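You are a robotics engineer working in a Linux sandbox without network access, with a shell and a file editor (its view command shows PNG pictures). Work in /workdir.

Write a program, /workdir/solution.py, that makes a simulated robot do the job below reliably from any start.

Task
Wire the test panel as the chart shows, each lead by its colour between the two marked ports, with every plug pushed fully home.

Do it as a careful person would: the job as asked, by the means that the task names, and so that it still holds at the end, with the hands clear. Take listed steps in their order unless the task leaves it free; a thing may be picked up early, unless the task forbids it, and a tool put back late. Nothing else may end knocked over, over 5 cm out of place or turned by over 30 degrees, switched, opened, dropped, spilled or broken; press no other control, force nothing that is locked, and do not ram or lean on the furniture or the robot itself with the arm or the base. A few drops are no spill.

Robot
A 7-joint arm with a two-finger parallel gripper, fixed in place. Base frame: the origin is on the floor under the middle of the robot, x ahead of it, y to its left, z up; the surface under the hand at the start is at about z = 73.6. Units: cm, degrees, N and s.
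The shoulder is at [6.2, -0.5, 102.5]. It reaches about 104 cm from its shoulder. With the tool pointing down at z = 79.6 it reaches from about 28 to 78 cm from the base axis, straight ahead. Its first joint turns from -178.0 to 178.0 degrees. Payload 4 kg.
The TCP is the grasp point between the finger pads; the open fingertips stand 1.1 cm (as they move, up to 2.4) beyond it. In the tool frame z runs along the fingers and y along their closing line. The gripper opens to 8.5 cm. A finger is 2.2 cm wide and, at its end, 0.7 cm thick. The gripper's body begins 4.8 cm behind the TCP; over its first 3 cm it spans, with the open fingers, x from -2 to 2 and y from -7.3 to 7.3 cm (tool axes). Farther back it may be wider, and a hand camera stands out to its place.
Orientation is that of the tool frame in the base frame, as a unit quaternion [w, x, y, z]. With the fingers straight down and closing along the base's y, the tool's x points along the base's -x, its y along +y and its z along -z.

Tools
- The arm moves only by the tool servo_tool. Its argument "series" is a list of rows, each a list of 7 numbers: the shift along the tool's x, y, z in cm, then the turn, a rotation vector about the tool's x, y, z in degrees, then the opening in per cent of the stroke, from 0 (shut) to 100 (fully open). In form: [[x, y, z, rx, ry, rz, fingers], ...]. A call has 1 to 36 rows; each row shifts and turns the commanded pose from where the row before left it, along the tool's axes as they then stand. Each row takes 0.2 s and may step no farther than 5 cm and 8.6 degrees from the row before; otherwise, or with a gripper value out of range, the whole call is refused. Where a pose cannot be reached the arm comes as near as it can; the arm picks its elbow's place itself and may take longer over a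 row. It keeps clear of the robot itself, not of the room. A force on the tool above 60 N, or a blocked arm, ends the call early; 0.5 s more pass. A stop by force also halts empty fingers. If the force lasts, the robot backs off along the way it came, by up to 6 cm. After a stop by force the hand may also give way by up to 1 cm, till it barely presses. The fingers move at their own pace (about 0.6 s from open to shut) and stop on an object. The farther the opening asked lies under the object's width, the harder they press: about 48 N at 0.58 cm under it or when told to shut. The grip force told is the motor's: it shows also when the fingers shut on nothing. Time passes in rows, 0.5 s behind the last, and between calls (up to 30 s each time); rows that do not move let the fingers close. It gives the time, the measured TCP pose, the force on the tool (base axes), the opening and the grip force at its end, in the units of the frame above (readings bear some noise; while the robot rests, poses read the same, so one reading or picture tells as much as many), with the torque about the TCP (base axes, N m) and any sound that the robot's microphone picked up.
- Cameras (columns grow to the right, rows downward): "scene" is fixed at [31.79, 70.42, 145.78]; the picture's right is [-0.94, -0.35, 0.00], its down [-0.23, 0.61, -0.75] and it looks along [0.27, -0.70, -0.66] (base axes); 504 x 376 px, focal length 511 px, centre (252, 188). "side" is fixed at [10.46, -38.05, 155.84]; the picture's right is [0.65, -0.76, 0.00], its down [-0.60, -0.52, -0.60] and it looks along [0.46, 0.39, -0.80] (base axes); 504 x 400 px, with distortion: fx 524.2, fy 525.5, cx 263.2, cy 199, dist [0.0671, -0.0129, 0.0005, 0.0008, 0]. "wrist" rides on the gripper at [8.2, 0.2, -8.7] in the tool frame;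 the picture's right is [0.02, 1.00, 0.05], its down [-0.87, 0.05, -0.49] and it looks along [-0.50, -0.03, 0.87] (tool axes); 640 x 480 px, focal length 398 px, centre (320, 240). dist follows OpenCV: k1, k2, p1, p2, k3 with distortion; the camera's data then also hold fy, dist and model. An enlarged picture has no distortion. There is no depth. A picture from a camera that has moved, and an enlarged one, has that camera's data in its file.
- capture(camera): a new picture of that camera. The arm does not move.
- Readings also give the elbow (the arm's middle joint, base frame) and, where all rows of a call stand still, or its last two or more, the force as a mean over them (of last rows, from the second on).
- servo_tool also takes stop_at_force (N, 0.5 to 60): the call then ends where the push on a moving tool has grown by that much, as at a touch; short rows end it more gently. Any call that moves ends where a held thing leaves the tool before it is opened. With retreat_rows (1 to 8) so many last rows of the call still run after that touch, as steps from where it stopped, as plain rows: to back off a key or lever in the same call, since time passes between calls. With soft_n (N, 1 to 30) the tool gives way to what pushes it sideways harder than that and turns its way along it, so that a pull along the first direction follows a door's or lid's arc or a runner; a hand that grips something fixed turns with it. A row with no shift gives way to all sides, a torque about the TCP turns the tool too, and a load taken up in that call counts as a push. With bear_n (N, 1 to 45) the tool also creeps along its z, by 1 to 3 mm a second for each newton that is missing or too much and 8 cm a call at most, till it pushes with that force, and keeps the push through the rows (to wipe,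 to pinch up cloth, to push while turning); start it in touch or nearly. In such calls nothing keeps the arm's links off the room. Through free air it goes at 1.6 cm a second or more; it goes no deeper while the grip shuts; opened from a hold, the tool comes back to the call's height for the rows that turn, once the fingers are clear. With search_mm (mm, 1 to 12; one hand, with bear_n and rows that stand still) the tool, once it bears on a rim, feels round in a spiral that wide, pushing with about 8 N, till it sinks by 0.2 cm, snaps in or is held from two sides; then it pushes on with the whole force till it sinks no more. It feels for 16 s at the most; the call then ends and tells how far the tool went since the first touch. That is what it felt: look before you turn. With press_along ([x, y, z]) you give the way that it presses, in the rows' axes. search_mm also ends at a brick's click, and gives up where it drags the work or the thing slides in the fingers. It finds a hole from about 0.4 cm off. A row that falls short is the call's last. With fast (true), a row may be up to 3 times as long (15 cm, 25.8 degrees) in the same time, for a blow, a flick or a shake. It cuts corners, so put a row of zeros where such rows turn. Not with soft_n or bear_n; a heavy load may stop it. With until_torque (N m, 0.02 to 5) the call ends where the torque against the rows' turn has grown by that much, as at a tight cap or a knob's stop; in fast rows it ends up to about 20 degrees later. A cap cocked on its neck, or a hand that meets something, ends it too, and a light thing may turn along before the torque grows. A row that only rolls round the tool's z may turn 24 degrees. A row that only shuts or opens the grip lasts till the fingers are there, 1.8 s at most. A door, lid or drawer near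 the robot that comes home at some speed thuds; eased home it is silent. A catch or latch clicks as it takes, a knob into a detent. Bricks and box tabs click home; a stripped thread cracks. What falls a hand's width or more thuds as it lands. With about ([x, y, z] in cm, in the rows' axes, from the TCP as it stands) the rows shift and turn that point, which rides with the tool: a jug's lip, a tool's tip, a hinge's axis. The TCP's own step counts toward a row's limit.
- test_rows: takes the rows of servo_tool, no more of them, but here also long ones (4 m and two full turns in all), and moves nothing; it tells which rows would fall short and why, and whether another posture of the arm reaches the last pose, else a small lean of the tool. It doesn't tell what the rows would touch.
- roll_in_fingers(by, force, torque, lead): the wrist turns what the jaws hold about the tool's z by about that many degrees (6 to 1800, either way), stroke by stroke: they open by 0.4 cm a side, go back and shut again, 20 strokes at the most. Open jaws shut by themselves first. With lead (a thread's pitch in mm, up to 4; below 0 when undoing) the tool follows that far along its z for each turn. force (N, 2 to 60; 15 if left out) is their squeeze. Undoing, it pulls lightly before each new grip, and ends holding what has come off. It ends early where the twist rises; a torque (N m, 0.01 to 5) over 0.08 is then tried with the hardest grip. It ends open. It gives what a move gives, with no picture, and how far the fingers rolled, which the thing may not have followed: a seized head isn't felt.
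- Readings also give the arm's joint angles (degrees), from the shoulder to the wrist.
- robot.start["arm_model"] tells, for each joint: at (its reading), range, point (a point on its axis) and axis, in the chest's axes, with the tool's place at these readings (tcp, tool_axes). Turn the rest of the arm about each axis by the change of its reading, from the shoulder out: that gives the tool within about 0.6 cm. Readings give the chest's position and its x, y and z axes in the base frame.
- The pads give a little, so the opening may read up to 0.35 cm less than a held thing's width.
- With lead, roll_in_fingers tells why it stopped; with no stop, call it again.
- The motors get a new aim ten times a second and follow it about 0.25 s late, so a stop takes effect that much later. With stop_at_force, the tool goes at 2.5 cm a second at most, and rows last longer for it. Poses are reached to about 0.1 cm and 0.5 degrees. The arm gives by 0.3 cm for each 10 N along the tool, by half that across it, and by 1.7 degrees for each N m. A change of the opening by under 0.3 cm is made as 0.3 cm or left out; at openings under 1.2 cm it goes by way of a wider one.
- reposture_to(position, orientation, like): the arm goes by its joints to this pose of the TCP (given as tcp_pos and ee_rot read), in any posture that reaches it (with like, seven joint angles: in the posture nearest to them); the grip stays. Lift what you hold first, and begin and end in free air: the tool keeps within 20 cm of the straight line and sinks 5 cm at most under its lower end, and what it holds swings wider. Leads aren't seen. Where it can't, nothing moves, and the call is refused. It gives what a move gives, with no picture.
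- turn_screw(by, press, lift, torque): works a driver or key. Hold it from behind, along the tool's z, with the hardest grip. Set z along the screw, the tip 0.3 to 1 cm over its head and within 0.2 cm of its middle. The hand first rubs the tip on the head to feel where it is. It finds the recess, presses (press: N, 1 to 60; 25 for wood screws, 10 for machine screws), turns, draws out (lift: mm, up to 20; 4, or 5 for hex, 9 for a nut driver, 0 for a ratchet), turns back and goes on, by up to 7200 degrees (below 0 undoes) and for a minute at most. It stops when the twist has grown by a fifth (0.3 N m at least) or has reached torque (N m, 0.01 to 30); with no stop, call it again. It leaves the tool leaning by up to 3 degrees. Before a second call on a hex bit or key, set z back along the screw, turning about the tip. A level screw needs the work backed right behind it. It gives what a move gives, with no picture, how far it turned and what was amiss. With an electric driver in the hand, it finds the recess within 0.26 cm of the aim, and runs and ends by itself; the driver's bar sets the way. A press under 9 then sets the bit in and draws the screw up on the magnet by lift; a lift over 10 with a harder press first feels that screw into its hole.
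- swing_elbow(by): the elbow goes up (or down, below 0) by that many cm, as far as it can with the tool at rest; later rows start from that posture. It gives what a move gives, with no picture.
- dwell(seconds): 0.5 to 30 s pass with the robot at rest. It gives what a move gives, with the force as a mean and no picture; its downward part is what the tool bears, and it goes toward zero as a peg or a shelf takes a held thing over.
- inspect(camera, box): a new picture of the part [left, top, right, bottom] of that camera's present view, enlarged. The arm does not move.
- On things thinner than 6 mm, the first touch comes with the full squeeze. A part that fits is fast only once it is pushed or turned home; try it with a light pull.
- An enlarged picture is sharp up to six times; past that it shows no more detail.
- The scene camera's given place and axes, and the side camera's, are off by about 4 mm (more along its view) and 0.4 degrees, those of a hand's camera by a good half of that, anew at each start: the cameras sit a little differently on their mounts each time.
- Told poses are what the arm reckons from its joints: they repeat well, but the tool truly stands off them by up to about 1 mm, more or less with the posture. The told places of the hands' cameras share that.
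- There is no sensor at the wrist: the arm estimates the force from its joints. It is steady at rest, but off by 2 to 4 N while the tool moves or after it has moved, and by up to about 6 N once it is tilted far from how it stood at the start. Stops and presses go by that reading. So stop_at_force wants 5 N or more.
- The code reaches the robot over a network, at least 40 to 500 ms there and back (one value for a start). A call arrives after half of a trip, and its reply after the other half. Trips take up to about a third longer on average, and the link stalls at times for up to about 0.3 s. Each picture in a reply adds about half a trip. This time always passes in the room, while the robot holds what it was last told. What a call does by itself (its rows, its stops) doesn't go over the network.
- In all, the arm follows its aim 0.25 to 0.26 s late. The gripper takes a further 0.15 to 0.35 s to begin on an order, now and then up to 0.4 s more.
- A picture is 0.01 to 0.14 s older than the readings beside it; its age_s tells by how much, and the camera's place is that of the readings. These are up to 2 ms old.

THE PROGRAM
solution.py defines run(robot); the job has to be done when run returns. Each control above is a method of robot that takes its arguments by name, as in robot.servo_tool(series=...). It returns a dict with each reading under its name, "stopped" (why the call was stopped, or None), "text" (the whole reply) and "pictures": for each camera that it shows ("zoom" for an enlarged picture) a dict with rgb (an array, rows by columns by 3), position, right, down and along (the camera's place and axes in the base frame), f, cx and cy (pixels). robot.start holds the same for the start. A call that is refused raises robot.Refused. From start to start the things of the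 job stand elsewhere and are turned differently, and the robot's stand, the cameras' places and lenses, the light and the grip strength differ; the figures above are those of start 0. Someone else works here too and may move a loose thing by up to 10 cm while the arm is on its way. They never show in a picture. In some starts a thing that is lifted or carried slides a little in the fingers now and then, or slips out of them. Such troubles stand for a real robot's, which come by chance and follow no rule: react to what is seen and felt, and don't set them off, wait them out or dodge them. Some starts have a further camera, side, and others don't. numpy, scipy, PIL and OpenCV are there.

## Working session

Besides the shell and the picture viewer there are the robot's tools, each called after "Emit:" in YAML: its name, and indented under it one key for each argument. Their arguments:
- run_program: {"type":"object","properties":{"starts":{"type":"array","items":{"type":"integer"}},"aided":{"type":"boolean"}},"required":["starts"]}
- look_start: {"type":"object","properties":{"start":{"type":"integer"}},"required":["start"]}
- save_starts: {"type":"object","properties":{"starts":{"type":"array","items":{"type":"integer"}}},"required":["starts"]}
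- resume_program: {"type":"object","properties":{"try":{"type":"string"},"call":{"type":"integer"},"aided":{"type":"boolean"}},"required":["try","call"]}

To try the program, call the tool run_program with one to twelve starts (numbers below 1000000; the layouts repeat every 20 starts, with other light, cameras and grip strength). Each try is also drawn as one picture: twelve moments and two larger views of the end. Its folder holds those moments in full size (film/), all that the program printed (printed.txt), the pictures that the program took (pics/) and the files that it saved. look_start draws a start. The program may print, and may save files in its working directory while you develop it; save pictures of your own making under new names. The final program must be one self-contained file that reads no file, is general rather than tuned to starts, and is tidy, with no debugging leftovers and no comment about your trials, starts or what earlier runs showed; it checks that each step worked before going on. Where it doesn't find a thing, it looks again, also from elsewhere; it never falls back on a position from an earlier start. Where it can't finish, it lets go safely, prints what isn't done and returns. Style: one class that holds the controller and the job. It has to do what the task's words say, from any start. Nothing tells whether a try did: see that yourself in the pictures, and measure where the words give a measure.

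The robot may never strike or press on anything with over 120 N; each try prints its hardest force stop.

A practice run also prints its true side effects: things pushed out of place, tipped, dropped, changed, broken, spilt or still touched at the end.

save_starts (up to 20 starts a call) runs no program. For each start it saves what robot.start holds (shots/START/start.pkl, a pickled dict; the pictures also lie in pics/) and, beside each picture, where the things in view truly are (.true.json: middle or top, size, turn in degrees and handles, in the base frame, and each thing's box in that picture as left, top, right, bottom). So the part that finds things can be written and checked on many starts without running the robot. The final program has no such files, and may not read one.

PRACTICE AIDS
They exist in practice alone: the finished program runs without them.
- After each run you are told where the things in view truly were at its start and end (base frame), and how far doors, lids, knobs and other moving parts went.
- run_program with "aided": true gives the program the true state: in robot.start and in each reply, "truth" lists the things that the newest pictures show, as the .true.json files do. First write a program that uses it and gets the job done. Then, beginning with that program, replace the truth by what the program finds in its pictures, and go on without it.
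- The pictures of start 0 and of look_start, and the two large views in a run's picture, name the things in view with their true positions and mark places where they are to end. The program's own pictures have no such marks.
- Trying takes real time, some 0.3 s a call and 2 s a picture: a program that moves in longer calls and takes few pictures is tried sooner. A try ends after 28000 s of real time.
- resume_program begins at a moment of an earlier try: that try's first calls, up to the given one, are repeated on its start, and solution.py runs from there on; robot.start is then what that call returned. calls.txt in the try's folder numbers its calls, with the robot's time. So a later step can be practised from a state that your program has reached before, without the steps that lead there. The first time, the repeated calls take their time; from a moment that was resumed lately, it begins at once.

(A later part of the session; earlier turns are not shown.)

```bash
cd /workdir && cat dev/c_panel.py dev/e_plugs.py | head -c 29000
```

```text
    # ------------------------------------------------------------------ the panel

    def from_panel(self, points):
        return self.origin + self.scale * np.asarray(points, float) @ turn("z", self.heading).T

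    def to_panel(self, points):
        return (points - self.origin) @ turn("z", self.heading) / self.scale

    def port(self, index):
        return self.from_panel([0.0, PORT_Y[index], PORT_Z])

    @staticmethod
    def box_colours(logs):
        """How much each pixel looks like each of the coloured boxes, from its colour against a neutral one."""
        chroma = logs[..., [0, 2]] - logs[..., 1:2]
        strength = np.linalg.norm(chroma, axis=-1) + 1e-6
        return {name: ramp(strength, 0.15, 0.28) * ramp(chroma @ np.float32(hue) / strength, 0.85, 0.95)
                for name, hue in BOX_HUES.items()}

    def spot_panel(self, views):
        """Sets the panel's rough place from its coloured boxes; gives how well they match, up to 1."""
        points, owners = [], []
        for name, (right, left, top) in BOXES.items():
            for y in np.linspace(right + 1.2, left - 1.2, 5 if name == "teal" else 3):
                points += [(0.0, y, 2.7), (0.0, y, top - 1.0), (3.0, y, top), (8.5, y, top), (-4.0, y, 0.0)]
                owners += [name] * 4 + [None]
        points += [(x, y, z) for x, z in ((0.0, 4.0), (4.0, 7.0)) for y in (14.0, 19.0, -34.0)]
        owners += [None] * 6
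        weights = np.array([[1.0 if owner == name else -0.7 for name in BOXES] for owner in owners], np.float32)
        points = np.array(points) * self.scale
        maps = [self.box_colours(log_colour(view["rgb"], 1.0)) for view in views]
        maps = [cv2.GaussianBlur(np.dstack(list(colours.values())), (0, 0), 2.0) for colours in maps]

        def best_of(xs, ys, headings):
            origins = np.array([(x, y, self.origin[2]) for x in xs for y in ys if 40 < np.hypot(x, y) < 95])
            scores = np.zeros((len(headings), len(origins)))
            for row, heading in enumerate(headings):
                placed = origins[:, None] + points @ turn("z", heading).T
                for view, colours in zip(views, maps):
                    scores[row] += (sample(colours, project(view, placed)) * weights).sum((1, 2))
            row, column = np.unravel_index(scores.argmax(), scores.shape)
            return origins[column], float(headings[row]), scores.max() / (weights > 0).sum()

        origin, heading, _ = best_of(np.arange(-10, 95, 2.5), np.arange(-90, 90, 2.5), np.arange(-100, 101, 8))
        near = np.arange(-3.0, 3.1, 0.5)
        self.origin, self.heading, match = best_of(origin[0] + near, origin[1] + near, heading + 2.5 * near)
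        return match

    def face_picture(self, view, middle, half):
        """A part of the panel's front as seen square on; what is hidden is not a number."""
        ys, zs = (centre + FACE_CELL * np.arange(-count, count + 1) for centre, count in zip(middle, half))
        y, z = np.meshgrid(ys, zs)
        shade = np.where(self.clear_of_fingers(view), view["rgb"][..., :2].mean(-1), np.nan).astype(np.float32)
        return sample(shade, project(view, self.from_panel(np.dstack([0 * y, y, z]))), np.nan)

    def find_marks(self, view, patterns, middle, slack, floor):
        """Where the patterns show on the panel's front, within the slack of the middle; best first."""
        rows, columns = (size // 2 for size in patterns[0].shape)
        play = np.round(np.divide(slack, FACE_CELL) * np.ones(2)).astype(int)
        shade = self.face_picture(view, middle, play + [columns, rows])
        hidden = ndimage.maximum_filter(np.isnan(shade), patterns[0].shape)[rows:-rows, columns:-columns]
        scores = [cv2.matchTemplate(np.nan_to_num(shade), pattern, cv2.TM_CCOEFF_NORMED) for pattern in patterns]
        score = np.where(hidden, -1.0, np.max(scores, axis=0))
        marks = []
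        for row, column in peaks(score, floor, 21):
            if 0 < row < score.shape[0] - 1 and 0 < column < score.shape[1] - 1:
                lines = np.array([score[row, column - 1:column + 2], score[row - 1:row + 2, column]])
                if lines.min() > 0:
                    fine = 0.5 * (lines[:, 0] - lines[:, 2]) / (lines @ [1.0, -2.0, 1.0] - 1e-9)
                    place = middle + FACE_CELL * ([column, row] - play + fine)
                    marks.append({"place": place, "pixel": project(view, self.from_panel([0.0, *place])),
                                  "score": score[row, column]})
        return marks

    def port_patterns(self, view, size=1.0):
        """A port's hole and rings, for both sizes of hole and for dark and light paint."""
        radius = np.hypot(*np.mgrid[-19:20, -19:20]) * FACE_CELL / size
        blur = max(0.8, 0.7 * np.linalg.norm(self.origin - view["eye"]) / view["f"] / FACE_CELL)
        rings = [np.select([radius < hole, radius < hole + 0.07, radius < 0.44, radius < 0.64],
                           [0.0, 1.6, paint, 1.0], paint) for hole, paint in ((0.21, 0.35), (0.31, 0.25), (0.21, 1.1))]
        return [cv2.GaussianBlur(ring.astype(np.float32), (0, 0), blur) for ring in rings]

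    def middle_ports(self, view):
        """Sightings of the row of four evenly spaced ports, for a panel that is known only roughly."""
        rings = [ring for size in (0.8, 0.9, 1.0, 1.1, 1.2, 1.3) for ring in self.port_patterns(view, size)]
        marks = self.find_marks(view, rings, (0.0, PORT_Z), (16.0, 6.0), 0.55)[:20]
        best, best_score = [], 0.0
        for row in itertools.combinations(sorted(marks, key=lambda mark: -mark["place"][0]), 4):
            steps = -np.diff([mark["place"] for mark in row], axis=0)
            score = sum(mark["score"] for mark in row)
            if np.ptp(steps, axis=0).max() < 0.4 and np.abs(steps - [4.8, 0.0]).max() < 1.4 and score > best_score:
                best, best_score = row, score
        return [(view, (0.0, y, PORT_Z), mark["pixel"]) for y, mark in zip(PORT_Y[2:], best)]

    def sight_marks(self, view, slack):
        """Sightings of the empty ports and of the labels: the view, the place on the panel and the pixel."""
        rings = self.port_patterns(view)
        sought = [(rings, y, PORT_Z) for index, y in enumerate(PORT_Y) if index not in self.plugged and slack < 1.5]
        sought += [([label], PORT_Y[index], LABEL_Z) for index, label in self.labels.items()]
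        return [(view, (0.0, y, z), mark["pixel"]) for patterns, y, z in sought
                for mark in self.find_marks(view, patterns, (y, z), slack, 0.7)[:1]]

    def fit_panel(self, sightings, spread):
        """Fits the panel's origin, heading and scale and the camera's mounting; gives the typical miss in cm."""
        first = np.r_[self.origin, self.heading, self.scale, self.mount_error]
        spread = np.r_[spread[:5], [spread[5]] * 6] + 1e-4

        def errors(values):
            self.origin, self.heading, self.scale, self.mount_error = values[:3], values[3], values[4], values[5:]
            misses = []
            for view, mark, pixel in sightings:
                point = self.from_panel(mark)
                misses.append((project(self.corrected(view, self.mount_error), point) - pixel)
                              * np.linalg.norm(point - view["eye"]) / view["f"])
            return np.r_[np.ravel(misses) / 0.04, (values - first) / spread]

        fit = least_squares(errors, first, loss="soft_l1", x_scale=spread)
        return 0.04 * np.percentile(np.abs(errors(fit.x)[:-len(first)]), 75)

    def survey_panel(self, standoff):
        """Finds the ports from several sides, which also calibrates the hand camera, and notes their labels."""
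        self.labels = {}
        middle = self.from_panel([0.0, 0.0, PORT_Z])
        views = [self.look_at(middle, (self.heading + swing, 0.0, 25.0), standoff) for swing in (-15.0, 25.0)]
        sightings = [sighting for view in views for sighting in self.middle_ports(view)]
        if len(sightings) < 8 or self.fit_panel(sightings, [5.0, 5.0, 2.0, 10.0, 0.1, 0.0]) > 0.3:
            return False
        for y, swing, roll, pitch, distance in ((17, 20, 0, 28, 26), (0, 75, -35, 0, 24), (-4, 10, 0, 0, 21),
                                                (0, -50, 25, 0, 24), (-17, -5, 0, 28, 26), (0, 10, 0, 35, 26)):
            target = self.from_panel([0.0, y, PORT_Z])
            views.append(self.look_at(target, (self.heading + swing, roll, pitch), distance))
        for slack in (1.0, 0.4):
            sightings = [sighting for view in views for sighting in self.sight_marks(view, slack)]
            miss = self.fit_panel(sightings, [5.0, 5.0, 2.0, 10.0, 0.1, 0.3])
            views = [self.corrected(view, self.mount_error) for view in views]
        inward = turn("z", self.heading)[:, 0]
        for index, y in enumerate(PORT_Y):
            lines = [self.port(index) - view["eye"] for view in views]
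            for best in np.argsort([-(line @ inward) / (line @ line) for line in lines]):
                label = self.face_picture(views[best], (y, LABEL_Z), (50, 18))
                if not np.isnan(label).any():
                    self.labels[index] = label
                    break
        print('survey', len(sightings), miss, self.origin, self.heading, self.scale, self.mount_error)  # DBG
        return miss < 0.12 and len({mark for _, mark, _ in sightings}) >= 6

    def find_panel(self):
        views = [self.make_view(picture, False) for name, picture in self.robot.start["pictures"].items()
                 if name != "wrist"]
        match = self.spot_panel([self.lens, *views])
        self.take_posture()
        for standoff in (30.0, 38.0, 27.0, 34.0):
            if match > 0.5 and self.survey_panel(standoff):
                return True
            self.origin[2], self.scale, self.mount_error = TABLE_Z, 1.0, np.zeros(6)
            match = self.search_panel()
        return False

    def search_panel(self):
        """Looks round for the panel's coloured boxes."""
        views, azimuth = [], bearing(self.lens["tcp"])
        for heading in (azimuth + 45.0, azimuth + 10.0, azimuth - 25.0):
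            self.travel(turn("z", heading) @ [55.0, 0.0, self.origin[2] + 34.0], (heading, 0.0, 12.0))
            views.append(self.look())
        views.append(self.make_view(self.robot.capture(camera="scene")["pictures"]["scene"], False))
        return self.spot_panel(views)

    def track_panel(self, view):
        """Follows the panel, which stands loose, by its ports and labels. False if it is not about where it was."""
        before = self.origin, self.heading
        for slacks in ((0.5,), (3.5, 0.5)):
            for slack in slacks:
                sightings = self.sight_marks(view, slack)
                found = len(sightings) >= 2 and self.fit_panel(sightings, [1.0, 1.0, 0.03, 2.0, 0.0, 0.0]) < 0.1
                if not found:
                    break
            print('track', slacks, len(sightings), found, self.origin - before[0], self.heading - before[1])  # DBG
            if found:
                return True
            self.origin, self.heading = before
        return False

    def find_panel_again(self):
        for attempt in range(3):
            if attempt:
                self.search_panel()
            middle = self.from_panel([0.0, 0.0, PORT_Z])
            if all(self.track_panel(self.look_at(middle, (self.heading + swing, 0.0, 25.0), distance))
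                   for swing, distance in ((0.0, 36.0), (15.0, 28.0))):
                return True
        return False

    # ------------------------------------------------------------------ the chart

    def chart_boxes(self, view):
        """The pixels of the teal, green and orange boxes as they are drawn in a row on the chart."""
        logs, light = log_colour(view["rgb"], 1.0), view["rgb"].min(-1)
        paper = np.median(logs[light >= np.percentile(light, 92)], axis=0)
        choices = []
        for likeness in self.box_colours(logs - paper).values():
            mask = cv2.morphologyEx(np.uint8(likeness > 0.3), cv2.MORPH_CLOSE, disc(view["f"] / 80))
            blobs, count = ndimage.label(ndimage.binary_opening(ndimage.binary_fill_holes(mask), disc(view["f"] / 55)))
            cut_off = np.r_[blobs[0], blobs[-1]]
            choices.append([np.argwhere(blobs == label) for label in range(1, count + 1) if label not in cut_off])
        for boxes in itertools.product(*choices):
            teal, green, orange = (box.mean(0) for box in boxes)
            span = teal[1] - orange[1]
            if (np.linalg.norm(0.36 * teal + 0.64 * orange - green) < 0.08 * span
                    and all(0.08 < len(box) / span ** 2 < 0.6 for box in boxes)):
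                return boxes
        return None

    def chart_colours(self, view):
        """The colours of the lines that leave the chart's row of boxes, from left to right."""
        rgb = view["rgb"].astype(np.float32)
        boxes = self.chart_boxes(view)
        if not boxes:
            return []
        rows, columns = np.concatenate([box[np.unique(box[:, 1], return_index=True)[1][8:-8]] for box in boxes]).T
        slope, row = least_squares(lambda line: np.polyval(line, columns) - rows, [0.0, np.median(rows)],
                                   loss="soft_l1").x
        middle = boxes[0][:, 1].mean()
        span = middle - boxes[2][:, 1].mean()
        # The hand camera sees the chart upside down.
        columns = np.arange(middle + 1.2 * span, middle - 1.14 * span, -0.5)
        pixels = np.column_stack([columns, slope * columns + row])
        strip = np.mean([sample(rgb, pixels - [0.0, share * span]) for share in (0.05, 0.06, 0.07)], axis=0)
        strip /= ndimage.median_filter(strip, (int(span), 1), mode="reflect") + 1.0
        lines, _ = ndimage.label(ndimage.binary_closing(strip.min(1) < 0.87, np.ones(int(0.15 * span))))
        colours = []
        for (line,) in ndimage.find_objects(lines):
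            third = (line.stop - line.start) // 3
            red, green, blue = strip[line.start + third:line.stop - third].mean(0)
            if third > 0.02 * span:
                colours.append("red" if red > 1.3 * green + 0.1 else "blue" if blue > 1.5 * red + 0.15
                               else "white" if green > 0.6 else "black")
        return colours[-len(PORT_Y):]

    def read_chart(self):
        for y, swing, distance in ((0, 0, 42), (-8, 0, 44), (8, 0, 44), (0, 12, 50), (0, -12, 50), (0, 0, 36)):
            view = self.look_at(self.from_panel([22.0, y, 15.5]), (self.heading + swing, 0.0, 40.0), distance)
            boxes = self.chart_boxes(view)
            if not boxes:
                continue
            teal, _, orange = (box.mean(0)[::-1] for box in boxes)
            colours = self.chart_colours(self.zoom(teal, 2.7 * np.linalg.norm(teal - orange)))
            print('chart', colours)  # DBG
            if sorted(colours) == sorted(2 * COLOURS):
                self.wiring = colours
                return True
        return False

    # ------------------------------------------------------------------ seeing the leads

    @staticmethod
    def clear_of_fingers(view):
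        """A mask that is 0 where the gripper hides the picture."""
        mask = np.ones(view["rgb"].shape[:2], np.float32)
        inner, tip = view["gap"] / 2 - 0.1, finger_reach(view["gap"]) + 0.15
        pad = [(1.2, inner, tip), (1.2, inner + 1.2, tip), (1.2, inner, tip - 4.5), (1.4, inner + 2.0, tip - 4.5)]
        link = [(1.9, inner, tip - 4.5), (1.9, inner + 3.2, tip - 4.0), (2.2, 7.5, -6.0), (2.2, inner, -6.0)]
        for section, side in itertools.product((pad, link), (-1, 1)):
            corners = np.array([(end * x, side * y, z) for x, y, z in section for end in (-1, 1)])
            pixels = project(view, view["tcp"] + corners @ view["tool"].T)
            cv2.fillConvexPoly(mask, cv2.convexHull(np.clip(pixels, -2e4, 2e4).astype(np.int32)), 0.0)
        return mask

    def table_map(self, view, middle, extent, cell):
        """The table as from straight above, and how much each cell of it looks like each lead."""
        xs, ys = (np.arange(-half, half, cell) for half in extent)
        axes = turn("z", self.heading)[:, :2]
        corner = np.r_[middle[:2], self.origin[2] + BODY_RADIUS * self.scale] + axes @ [xs[0], ys[0]]
        cells = corner + np.dstack(np.meshgrid(xs - xs[0], ys - ys[0])) @ axes.T
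        pixels, local = project(view, cells), self.to_panel(cells)
        seen = sample(self.clear_of_fingers(view), pixels) > 0.99
        seen &= (local[..., 0] < -0.7) | (np.abs(local[..., 1]) > 34.0)
        logs = np.log(sample(view["rgb"].astype(np.float32), pixels) + 8.0)
        logs = (logs - (np.median(logs[seen], axis=0) if seen.any() else 0.0)) * seen[..., None]
        logs = cv2.GaussianBlur(logs, (0, 0), 0.6)
        light = logs.mean(-1)
        ground = cv2.medianBlur(np.clip(light * 80 + 160, 0, 255).astype(np.uint8), 2 * int(2.8 / cell) + 1)
        light = light - (ground.astype(np.float32) - 160) / 80
        red = ramp(logs[..., 0] - logs[..., 1], 0.2, 0.55)
        blue = ramp(logs[..., 2] - logs[..., 0], 0.2, 0.55)
        grey = 1.0 - np.maximum(red, blue)
        return {"corner": corner, "axes": axes, "cell": cell, "view": view, "seen": seen.astype(np.float32),
                "red": red, "blue": blue,
                "white": ramp(light, 0.12, 0.32) * grey, "black": ramp(-light, 0.22, 0.52) * grey}

    @staticmethod
    def map_cells(table, points):
        return (points - table["corner"]) @ table["axes"] / table["cell"]

    def outline(self, pose, eye):
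        """Points on a plug's outline as seen from the eye, and the outline's outward directions there.

        A pose is the middle of the body, then the heading and the rise of the pin, in degrees.
        """
        axis = plug_axis(pose)
        towards = unit(eye - pose[:3])
        side = unit(np.cross(axis, towards))
        facing = np.cross(side, axis) * np.sign(-towards @ axis)
        profile = [(t, BODY_RADIUS) for t in np.linspace(-1.05, 1.15, 8)]
        profile += [(t, 0.41 + 0.135 * (t + BODY_HALF)) for t in (-1.65, -1.83, -2.0, -2.18)]
        profile += [(t, 0.2) for t in (-2.6, -2.9)]
        points = [t * axis + sign * radius * side for t, radius in profile for sign in (-1, 1)]
        runs = [sign * axis for _ in profile for sign in (-1, 1)]
        for end, shares in ((1, (-0.8, -0.65, -0.5, 0.5, 0.65, 0.8)), (-1, (-0.82, 0.82))):
            for share in shares:
                depth = np.sqrt(1 - share ** 2)
                points.append(end * BODY_HALF * axis + BODY_RADIUS * (share * side + end * depth * facing))
                runs.append(share * facing - end * depth * side)
        return pose[:3] + self.scale * np.array(points), np.array(runs)

    def outline_edges(self, pose, view, colour, slack):
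        """For each point of the outline: the nearby edge in the picture, its normal, and its contrast."""
        points, runs = self.outline(pose, view["eye"])
        pixels = project(view, points)
        normals = unit(project(view, points + 0.01 * runs) - pixels)[:, ::-1] * [-1, 1]
        per_cm = view["f"] / np.linalg.norm(pose[:3] - view["eye"])
        step = max(0.5, per_cm / 70)
        count = int(max(slack * per_cm, 1.5) / step)
        offsets = np.arange(-count - 3, count + 4) * step
        strip = sample(view["rgb"], pixels[:, None] + offsets[:, None] * normals[:, None]).astype(float)
        level = ndimage.gaussian_filter1d(strip @ CONTRAST[colour], 1.0, axis=1)
        drop = (level[:, :-4] - level[:, 4:]) / (strip.mean((1, 2))[:, None] + 15.0)
        offsets = offsets[2:-2]
        best = 1 + (drop * (1 - 0.5 * (offsets / offsets[-1]) ** 2))[:, 1:-1].argmax(1)
        before, at, after = (drop[np.arange(len(best)), best + k] for k in (-1, 0, 1))
        fine = np.clip(0.5 * (before - after) / np.minimum(before - 2 * at + after, -1e-6), -1, 1)
        return pixels + (offsets[best] + step * fine)[:, None] * normals, normals, ramp(at, 0.04, 0.2), per_cm

    def fit_plug(self, pose, views, colour, spread, slacks=(0.4, 0.25, 0.12)):
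        """Fits a plug to its edges, within the spread of the given pose. Gives the share of the outline found."""
        first, values = np.r_[pose, 0.0], np.r_[pose, 0.0]
        spread = np.r_[spread, 0.03]
        for slack in slacks:
            edges = [self.outline_edges(values, view, colour, slack) for view in views]
            weights = np.concatenate([edge[2] for edge in edges])

            def misses(trial):
                return np.concatenate([
                    (((project(view, self.outline(trial, view["eye"])[0]) - pixels) * normals).sum(1) / per_cm
                     + trial[5]) / (0.01 + 0.3 / per_cm)
                    for view, (pixels, normals, _, per_cm) in zip(views, edges)])

            errors, shift = misses(values), np.zeros(6)
            slopes = np.column_stack([(misses(values + 1e-3 * row) - errors) / 1e-3 for row in np.eye(6)])
            for softness in (4.0, 2.0, 1.0, 1.0):
                trust = weights / (1 + ((errors + slopes @ shift) / softness) ** 2)
                shift = np.linalg.solve(slopes.T * trust @ slopes + np.diag(spread ** -2.0),
                                        (first - values) / spread ** 2 - slopes.T * trust @ errors)
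            values = values + shift
        return values[:5], float(np.mean(weights * ramp(np.abs(misses(values)), 3.0, 1.5)))

    def find_plugs(self, table, colour, floor=0.55):
        """The plugs of that colour that lie on the map, the surest first."""
        cell = 0.17
        solid = table[colour]
        if colour == "black":  # its gloss leaves a light stripe along the body
            solid = cv2.morphologyEx(solid, cv2.MORPH_CLOSE, disc(0.3 / table["cell"]))
        look = cv2.resize(solid, None, fx=table["cell"] / cell, fy=table["cell"] / cell, interpolation=cv2.INTER_AREA)
        ys, xs = np.mgrid[-22:23, -22:23] * cell / self.scale
        angles, scores = np.arange(0, 360, 10), []
        for angle in np.radians(angles):
            t, r = xs * np.cos(angle) + ys * np.sin(angle), np.abs(ys * np.cos(angle) - xs * np.sin(angle))
            parts = ((0.8, (np.abs(t) < 1.25) & (r < 0.6)), (0.2, (np.abs(t + 2.2) < 0.9) & (r < 0.22)),
                     (-0.4, (np.abs(t) < 1.3) & (np.abs(r - 1.0) < 0.25)),
                     (-0.2, (np.abs(t - 1.75) < 0.35) & (np.abs(r - 0.5) < 0.25)),
                     (-0.2, (np.abs(t + 1.9) < 0.45) & (np.abs(r - 0.7) < 0.22)))
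            kernel = sum(weight * part / part.sum() for weight, part in parts)
            scores.append(cv2.filter2D(look, -1, kernel.astype(np.float32)))
        scores = np.array(scores)
        found = []
        for row, column in peaks(scores.max(0), 0.42, 7)[:7]:
            place = table["corner"] + table["axes"] @ ((np.array([column, row]) + 0.5) * cell - table["cell"] / 2)
            for flip in (0, 180):
                guess = np.r_[place, self.heading + angles[scores[:, row, column].argmax()] + flip, 0.0]
                pose, support = self.fit_plug(guess, [table["view"]], colour, [1.0, 1.0, 0.03, 20.0, 1.0])
                body = pose[:3] + np.mgrid[-1:1:7j, -0.45:0.45:5j, 0:0:1j].reshape(3, -1).T @ turn("z", pose[3]).T
                filled = sample(solid, self.map_cells(table, body)).mean()
                ends = pose[:3] + np.linspace([1.6, -1.6], [3.4, -3.4], 10)[..., None] * plug_axis(pose)
                at_pin, at_cord = sample(solid, self.map_cells(table, ends)).mean(0)
                support *= ramp(filled, 0.3, 0.7) * (1.0 - 0.5 * ramp(at_pin - at_cord, -0.25, 0.25))
                found.append({"pose": pose, "colour": colour, "support": support})
        return self.distinct([plug for plug in found if plug["support"] > floor])

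    def trace_cord(self, table, plug, length):
        """Follows the cord away from a plug, under other cords too: points and their headings towards the plug."""
        own = table[plug["colour"]]
        middle = cv2.GaussianBlur(own, (0, 0), 0.15 / table["cell"])
        covered = np.max([table[colour] for colour in COLOURS], axis=0)
        merit = np.max([np.minimum(middle, 0.6 + 0.15 * middle), 0.5 * covered, 0.72 * (1 - table["seen"])], axis=0)
        step, bends = 0.5, np.array([-32.0, -22.0, -14.0, -8.0, -3.0, 0.0, 3.0, 8.0, 14.0, 22.0, 32.0])
        tail = plug["pose"][:3] + plug_axis(plug["pose"]) * TAIL * self.scale
        paths, scores = np.r_[tail, plug["pose"][3]][None, None], np.zeros(1)
        for _ in range(int(length / step)):
            headings = paths[:, -1, 3:] + bends
            ahead = np.dstack([np.cos(np.radians(headings)), np.sin(np.radians(headings)), 0 * headings])
            points = paths[:, -1:, :3] - step * ahead
            gains = sample(merit, self.map_cells(table, points), 0.72) - (bends / 50.0) ** 2
            totals = (scores[:, None] + gains).ravel()
            ends, order = np.dstack([points, headings]).reshape(-1, 4), np.argsort(-totals)
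            unlike = np.unique(np.round(ends[order] / [0.15, 0.15, 1.0, 10.0]), axis=0, return_index=True)[1]
            best = order[np.sort(unlike)[:200]]
            paths, scores = np.concatenate([paths[best // len(bends)], ends[best, None]], axis=1), totals[best]
        cells = self.map_cells(table, paths[0, :, :3])
        lost = np.cumsum(sample(covered, cells) < 0.3) > 2
        return paths[0][~lost & (sample(own, cells) > 0.5)]

    def clutter(self, table, plug=None, cord=()):
        """What lies on the map besides that plug and that piece of its cord, weighted by how high it may be."""
        black = cv2.morphologyEx(table["black"], cv2.MORPH_OPEN, disc(0.13 / table["cell"]))
        things = ramp(np.max([table["red"], table["blue"], table["white"], black], axis=0), 0.5, 0.9)
        if plug:
            tip = BODY_HALF + PIN_LENGTH[plug["colour"]]
            profile = ((tip + 0.2, 0.5), (1.5, 0.5), (1.5, 0.85), (-1.5, 0.85), (-1.5, 0.65), (TAIL - 0.4, 0.45))
            rim = [(t, side * radius, 0.0) for side in (1, -1) for t, radius in profile[::side]]
            rim = plug["pose"][:3] + self.scale * np.array(rim) @ turn("ZY", plug["pose"][3:5] * [1, -1]).T
            rim = on_plane(table["view"], project(table["view"], rim), table["corner"], UP)
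            cv2.fillPoly(things, [np.int32(np.round(self.map_cells(table, rim)))], 0.0)
        if len(cord):
            cv2.polylines(things, [np.int32(np.round(self.map_cells(table, cord[:, :3])))], False, 0.0,
                          int(0.85 / table["cell"]))
        thick = cv2.morphologyEx(things, cv2.MORPH_CLOSE, disc(0.2 / table["cell"]))
        thick = cv2.morphologyEx(thick, cv2.MORPH_OPEN, disc(0.4 / table["cell"]))
        raised = sum(table[colour] for colour in {self.wiring[index] for index in self.plugged}) > 0.5
        return np.max([1.5 * thick, np.where(raised, 1.0, 0.45) * things, 0.15 * (1.0 - table["seen"])], axis=0)

    def covered(self, plug):
        """Whether a cord lies on the plug, which breaks the even shading along its body or its tail."""
        view, pose = plug["table"]["view"], plug["pose"]
        for first, last, radius, limit in ((-1.0, 1.0, 0.35, 0.42), (TAIL, -1.0, 0.12, 0.63)):
            core = np.mgrid[first:last:0.05, -radius:radius:7j, 0:0:1j][..., 0].transpose(1, 2, 0)
            core = pose[:3] + self.scale * core @ turn("ZY", pose[3:5] * [1, -1]).T
            logs = np.log(sample(view["rgb"], project(view, core)) + 15.0)
            if np.ptp(ndimage.uniform_filter1d(logs, 4, axis=0), axis=0).max(-1).mean() > limit:
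                return True
        return False

    def scan_table(self, colours):
        """Looks over the table, from one place after another, until the loose plugs of these colours are seen."""
        spots = [(x, y, pitch) for y in (-10.0, 8.0, -26.0, 22.0) for x, pitch in ((-17.0, 0.0), (-7.0, 8.0))]
        spots += [(-34.0, y, 0.0) for y in (-12.0, 14.0, -36.0)] + [(-14.0, y, 0.0) for y in (-42.0, 38.0)]
        missing = {colour: len(self.open_ports(colour)) for colour in colours}
        plugs, tables = [], []
        for x, y, pitch in spots:
            target = self.from_panel([x, y, 0.0])
            view = self.look_at(target, (self.heading, 0.0, pitch - 13.0), 38.0)
            table = self.table_map(view, self.from_panel([x - 4.0, y, 0.0]), (24.0, 35.0), 0.1)
            tables.append(table)
            plugs += [dict(plug, table=table) for colour in colours for plug in self.find_plugs(table, colour)]
            plugs = self.distinct([plug for plug in plugs if not self.in_a_port(plug, plug["table"]["view"])])
            sure = [plug["colour"] for plug in plugs if plug["support"] > 0.75]
            complete = all(sure.count(colour) >= missing[colour] for colour in colours)
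            if sure and len(tables) >= (min(len(colours), 2) if complete else 5):
                break
        print('scan', [(p['colour'], self.to_panel(p['pose'][:3])[:2].round(1)
```

```bash
cd /workdir && cat dev/c_panel.py dev/e_plugs.py | tail -c +29001; cat dev/f_grip.py
```

```text
, round(p['pose'][3]), round(p['support'], 2)) for p in plugs])  # DBG
        return [plug for colour in colours
                for plug in [plug for plug in plugs if plug["colour"] == colour][:missing[colour]]], tables

    @staticmethod
    def distinct(plugs):
        kept = []
        for plug in sorted(plugs, key=lambda plug: -plug["support"]):
            if not any(other["colour"] == plug["colour"] and same_plug(other["pose"], plug["pose"]) for other in kept):
                kept.append(plug)
        return kept

    def in_a_port(self, plug, view):
        """Whether a plug taken to lie on the table is one that sits in a port."""
        x, y, _ = self.to_panel(on_plane(view, project(view, plug["pose"][:3]), self.port(0), UP))
        return any(np.hypot(x + BODY_HALF, y - PORT_Y[index]) < 1.5 for index in self.plugged)

    def examine(self, plug):
        """Measures a plug from close by, from the side and from above. None if it is not there."""
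        place, colour = plug["pose"][:3], plug["colour"]
        heading = self.wrist_heading(plug["pose"][3], place)
        above, attitude = self.viewpoint(place, (heading, 0.0, -12.0), 23.0)
        sideways = turn("z", heading)[:, 1] * 10.0
        aside = min(above + sideways, above - sideways, key=lambda spot: abs(self.reach(spot, attitude) - 48.0))
        self.travel(aside, attitude)
        views = [self.look()]
        self.move(above, attitude)
        views.append(self.look())
        table = self.table_map(views[1], place, (18.0, 18.0), 0.06)
        found = [other for other in self.find_plugs(table, colour, 0.35)
                 if np.linalg.norm(other["pose"][:3] - place) < 3.0 and not self.in_a_port(other, views[1])]
        for other in sorted(found, key=lambda other: np.linalg.norm(other["pose"][:3] - place) - 3 * other["support"]):
            sight = views[1]["eye"] - other["pose"][:3]
            fits = [self.fit_plug(other["pose"] + np.r_[sight * lift / sight[2], 0.0, 0.0], views, colour,
                                  [0.5, 0.5, 0.4, 8.0, 10.0], (0.35, 0.2, 0.1, 0.1)) for lift in (0.0, 0.6, 1.3, 2.2)]
            pose, support = max(fits, key=lambda fit: fit[1])
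            resting = self.origin[2] + self.scale * (BODY_RADIUS + 1.15 * abs(np.sin(np.radians(pose[4]))))
            if pose[2] < resting + 0.25:
                pose[:3] += sight * (resting - pose[2]) / sight[2]
            print('examine', colour, pose, support, 'height', pose[2] - self.origin[2] - BODY_RADIUS * self.scale, self.true_error(pose, colour))  # DBG
            if support > 0.55:
                return {"pose": pose, "colour": colour, "support": support, "table": table}
        return None

    # ------------------------------------------------------------------ taking a plug

    def hand_fits(self, place, attitude, opening, margin=0.35):
        """Whether the arm reaches that pose with the gripper and its camera clear of the panel."""
        tip, half = finger_reach(opening), opening / 2
        section = np.array([(1.1, half + 0.7, tip), (1.1, half + 1.4, 1.0), (1.9, half + 3.2, -2.4), (2.0, 6.6, -6.2)])
        edge = np.concatenate([np.linspace(low, high, 6) for low, high in zip(section, section[1:])])
        camera = self.camera_place + list(itertools.product((-2.5, 2.5), (-2.5, 2.5), (2.0,)))
        hull = np.concatenate([edge * [end, side, 1] for end in (-1, 1) for side in (-1, 1)] + [camera])
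        x, y, z = self.to_panel(place + hull @ tool_axes(attitude).T).T
        top = np.where((np.abs(y) < 10.5) | (x > 3.5), 8.6, 7.1) + margin
        touches = (x + margin > np.where(z < 2.0, -0.25, 0.0)) & (x < 12.5) & (np.abs(y) < 30.5) & (z < top)
        return not touches.any() and NEAR_REACH < self.reach(place, attitude) < FULL_REACH

    def plan_grips(self, table, things, point, heading, rise, radius, cost):
        """Ways to set the fingers down either side of a round thing, each with a cost for what is in their way."""
        axes = turn("z", heading)
        across = np.arange(0.0, 2.2, 0.06)
        grid = np.stack(np.meshgrid(np.arange(-1.2, 1.21, 0.06), radius + across, [0.0]), -1)[:, :, 0]
        plays, costs = [], []
        for side in (1, -1):
            area = sample(things, self.map_cells(table, point + grid * [1, side, 1] @ axes.T), 0.15).sum(1) * 0.06 ** 2
            options = {play: bias + 2.0 * area[np.abs(across - play - 0.35) < 0.45].sum()
                       + area[across < play - 0.1].sum() for play, bias in ((0.5, 0.0), (0.25, 0.08), (1.0, 0.05))}
            plays.append(min(options, key=options.get))
            costs.append(min(options.values()))
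        attitude = np.array([self.wrist_heading(heading, point), 0.0, np.clip(rise, -20.0, 20.0)])
        lowest = self.origin[2] + 0.08 + 1.1 * abs(np.sin(np.radians(attitude[2])))
        depth = np.clip(point[2] - lowest, 0.1, 0.8)
        place = point + axes[:, 1] * (plays[0] - plays[1]) / 2 - tool_axes(attitude)[:, 2] * (2.4 - depth)
        opening = 2 * radius + sum(plays)
        cost += sum(costs) + 0.7 * sum(np.linalg.norm(point - failed) < near for failed, near in self.failed_grips)
        grip = {"place": place, "attitude": attitude, "opening": opening, "cost": cost, "point": point,
                "width": 2 * radius}
        return [grip] if self.hand_fits(place, attitude, opening) else []

    def plug_grips(self, plug, spots, flip=0.0):
        """Grips on a plug, at spots given as (distance along it, radius there, cost)."""
        pose, things, burden = plug["pose"], self.clutter(plug["table"], plug), 1.0 * self.covered(plug)
        return [grip for along, radius, cost in spots for grip in self.plan_grips(
            plug["table"], things, pose[:3] + along * self.scale * plug_axis(pose), pose[3] + flip,
            pose[4] * np.cos(np.radians(flip)), radius * self.scale, cost + burden)]

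    def working_grip(self, plug):
        """The best grip from which the plug can be pushed home, if there is one."""
        spots = [(along, BODY_RADIUS, cost) for along, cost in ((-0.75, 0.0), (-1.0, 0.05), (-0.5, 0.1), (-1.25, 0.2))]
        return min(self.plug_grips(plug, spots), key=lambda grip: grip["cost"], default=None)

    def cord_grips(self, plug):
        """Grips on the cord behind a plug."""
        table, view, grips = plug["table"], plug["table"]["view"], []
        cord = self.trace_cord(table, plug, 18.0)
        cord[:, 2] = table["corner"][2]
        for index in range(2, len(cord) - 2):
            things = self.clutter(table, plug, cord[max(index - 4, 0):index + 5])
            point = on_plane(view, project(view, cord[index, :3]), self.origin + 0.2 * UP, UP)
            cost = 0.2 + 0.02 * index + 0.15 * max(self.shifts[plug["colour"]], 0)
            for flip in (0.0, 180.0):
                grips += self.plan_grips(table, things, point, cord[index, 3] + flip, 0.0, 0.3, cost)
        return grips

    def carrying_grips(self, plug):
        """Grips anywhere on a plug's body or on its pin, either way round."""
        spots = [(along, BODY_RADIUS, 0.0) for along in (-1.6, -0.8, 0.0, 0.8, 1.6)]
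        spots += [(BODY_HALF + beyond / self.scale, 0.25, cost) for beyond, cost in ((1.35, 0.3), (1.7, 0.4))
                  if beyond < PIN_LENGTH[plug["colour"]] + 0.45]
        return self.plug_grips(plug, spots) + self.plug_grips(plug, spots, 180.0)

    def shifting_grip(self, plug):
        """The best grip of any kind to lay the plug somewhere else."""
        return min(self.carrying_grips(plug) + self.cord_grips(plug), default=None,
                   key=lambda grip: grip["cost"] + abs(grip["attitude"][0] - self.attitude[0]) / 2000)

    def close_on(self, grip):
        """Sets the fingers down and shuts them. False, with the hand raised again, if they hold something else."""
        place, attitude = grip["place"], grip["attitude"]
        self.opening = grip["opening"]
        up = turn("ZX", attitude[:2]) @ UP
        if self.move(place + up * 7.0, attitude, via=[(place + up * 9.5, attitude)], step=2.5):
            if self.move(place + up * 1.7, attitude, stop_at_force=9.0):
                self.settle(place + up * 1.7, attitude, 0.12)
                self.move(place, attitude, step=0.3, stop_at_force=7.0)
        short = self.tcp[2] - place[2]
        print('grip', {'cost': 0, **grip}, 'short', short)  # DBG
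        if short < 0.42:
            if self.stopped:
                self.move(self.tcp + 0.08 * UP)
            self.set_fingers(0.0)
            if self.gap > 0.03 and abs(self.gap - grip["width"]) < (0.2 if grip["width"] > 1.0 else 0.6):
                return True
        self.failed_grips.append((grip["point"], 0.7))
        self.let_go(grip["opening"])
        return False

    def pull(self, place, attitude):
        """Moves with a lead in the hand. If its cord catches, gives it slack again and returns False."""
        start = self.tcp
        for _ in range(2):
            if self.move(place, attitude, step=1.5, stop_at_force=TUG):
                return True
            if self.gap < 0.03:
                return False
            self.move(self.tcp + (start - self.tcp) * 3.0 / max(np.linalg.norm(start - self.tcp), 3.0), step=1.0)
        return False

    def let_go(self, opening=2.5):
        """Opens the fingers a little and draws them back along themselves."""
        self.set_fingers(max(opening, self.gap + 0.4))
        back = -self.axes[:, 2]
        self.move(self.tcp + back * 3.0, step=1.0)
        inward = unit((self.shoulder - self.tcp) * [1, 1, 0])
        rise = max(self.origin[2] + SAFE_HEIGHT - self.tcp[2], 1.0)
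        self.move(self.tcp + UP * rise + inward * 2.0, step=2.5)
        self.opening = WIDE_OPEN

    def free_shift(self, plug, grip):
        """A shift to a bare piece of table, across as little as may be, that does not stretch a half-plugged lead."""
        table, place = plug["table"], plug["pose"][:3]
        things = self.clutter(table, plug, self.trace_cord(table, plug, 18.0))
        room = cv2.distanceTransform(np.uint8(things < 0.2), cv2.DIST_L2, 3) * table["cell"]
        room = np.minimum(room, 4.5) * (0.6 + 0.4 * table["seen"])
        shifts = np.array([turn("z", angle)[:, 0] * length for angle in range(0, 360, 15) for length in range(5, 14)])
        spots = place + shifts
        costs = 0.12 * np.linalg.norm(shifts, axis=1) - sample(room, self.map_cells(table, spots))
        costs += 1.0 * (sample(things, self.map_cells(table, np.linspace(place + 0.3 * shifts, spots, 40))) > 0.2).any(0)
        for ends in (spots, grip["point"] + shifts):
            x = self.to_panel(ends)[:, 0]
            costs += 0.5 * (np.maximum(x + 13.0, 0.0) + np.maximum(-32.0 - x, 0.0))
        costs += [50.0 * (not self.hand_fits(grip["place"] + shift, grip["attitude"], 2.5)) for shift in shifts]
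        if np.linalg.norm(grip["point"] - place) > 3.0:  # a cord can only pull
            costs += 6.0 * np.maximum(0.6 - unit(shifts) @ unit(grip["point"] - place), 0.0)
        for index in self.plugged:
            if self.wiring[index] == plug["colour"]:
                anchor = self.from_panel([-5.0, PORT_Y[index], 0.0])
                length = np.ptp(PORT_Y[np.array(self.wiring) == plug["colour"]]) + 9.0
                for end in (place, grip["point"]):
                    allowed = max(np.linalg.norm(end - anchor) - 1.0, length - np.linalg.norm(end - place))
                    costs += 2.0 * np.maximum(np.linalg.norm(end + shifts - anchor, axis=1) - allowed, 0.0)
        return shifts[costs.argmin()]

    def shift_plug(self, plug, grip):
        """Lays a plug that is hard to get at on a bare piece of table."""
        shift = self.free_shift(plug, grip)
        print('shift', (shift @ turn('z', self.heading))[:2].round(), round(np.linalg.norm(grip['point'] - plug['pose'][:3])), 'covered' * self.covered(plug))  # DBG
        if self.close_on(grip):
            start = self.tcp
            if not all(self.pull(start + share * shift + UP * 6.0, self.attitude) for share in (0.2, 1.0)):
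                print('TUG')  # DBG
                self.failed_grips.append((grip["point"], 2.5))
            self.move(self.tcp * [1, 1, 0] + UP * (self.origin[2] + 2.7), stop_at_force=7.0)
            self.let_go()

    def draw_out(self, index):
        """Follows the cord from a port to where it goes out of sight, and draws its hidden end into the open."""
        middle = self.from_panel([-15.0, PORT_Y[index], 0.0])
        view = self.look_at(middle, (self.heading, 0.0, -13.0), 42.0)
        table = self.table_map(view, middle, (30.0, 35.0), 0.08)
        body = on_plane(view, project(view, self.from_panel([-BODY_HALF, PORT_Y[index], PORT_Z])), table["corner"], UP)
        plug = {"pose": np.r_[body, self.heading, 0.0], "colour": self.wiring[index], "table": table}
        cord = self.trace_cord(table, plug, 50.0)
        print('DRAW', len(cord))  # DBG
        if len(cord) > 24:
            heading = cord[-1, 3] + 180.0
            plug["pose"] = np.r_[cord[-1, :3] - TAIL * turn("z", heading)[:, 0], heading, 0.0]
            grips = self.cord_grips(plug)
            if grips:
                self.shift_plug(plug, min(grips, key=lambda grip: grip["cost"]))
```

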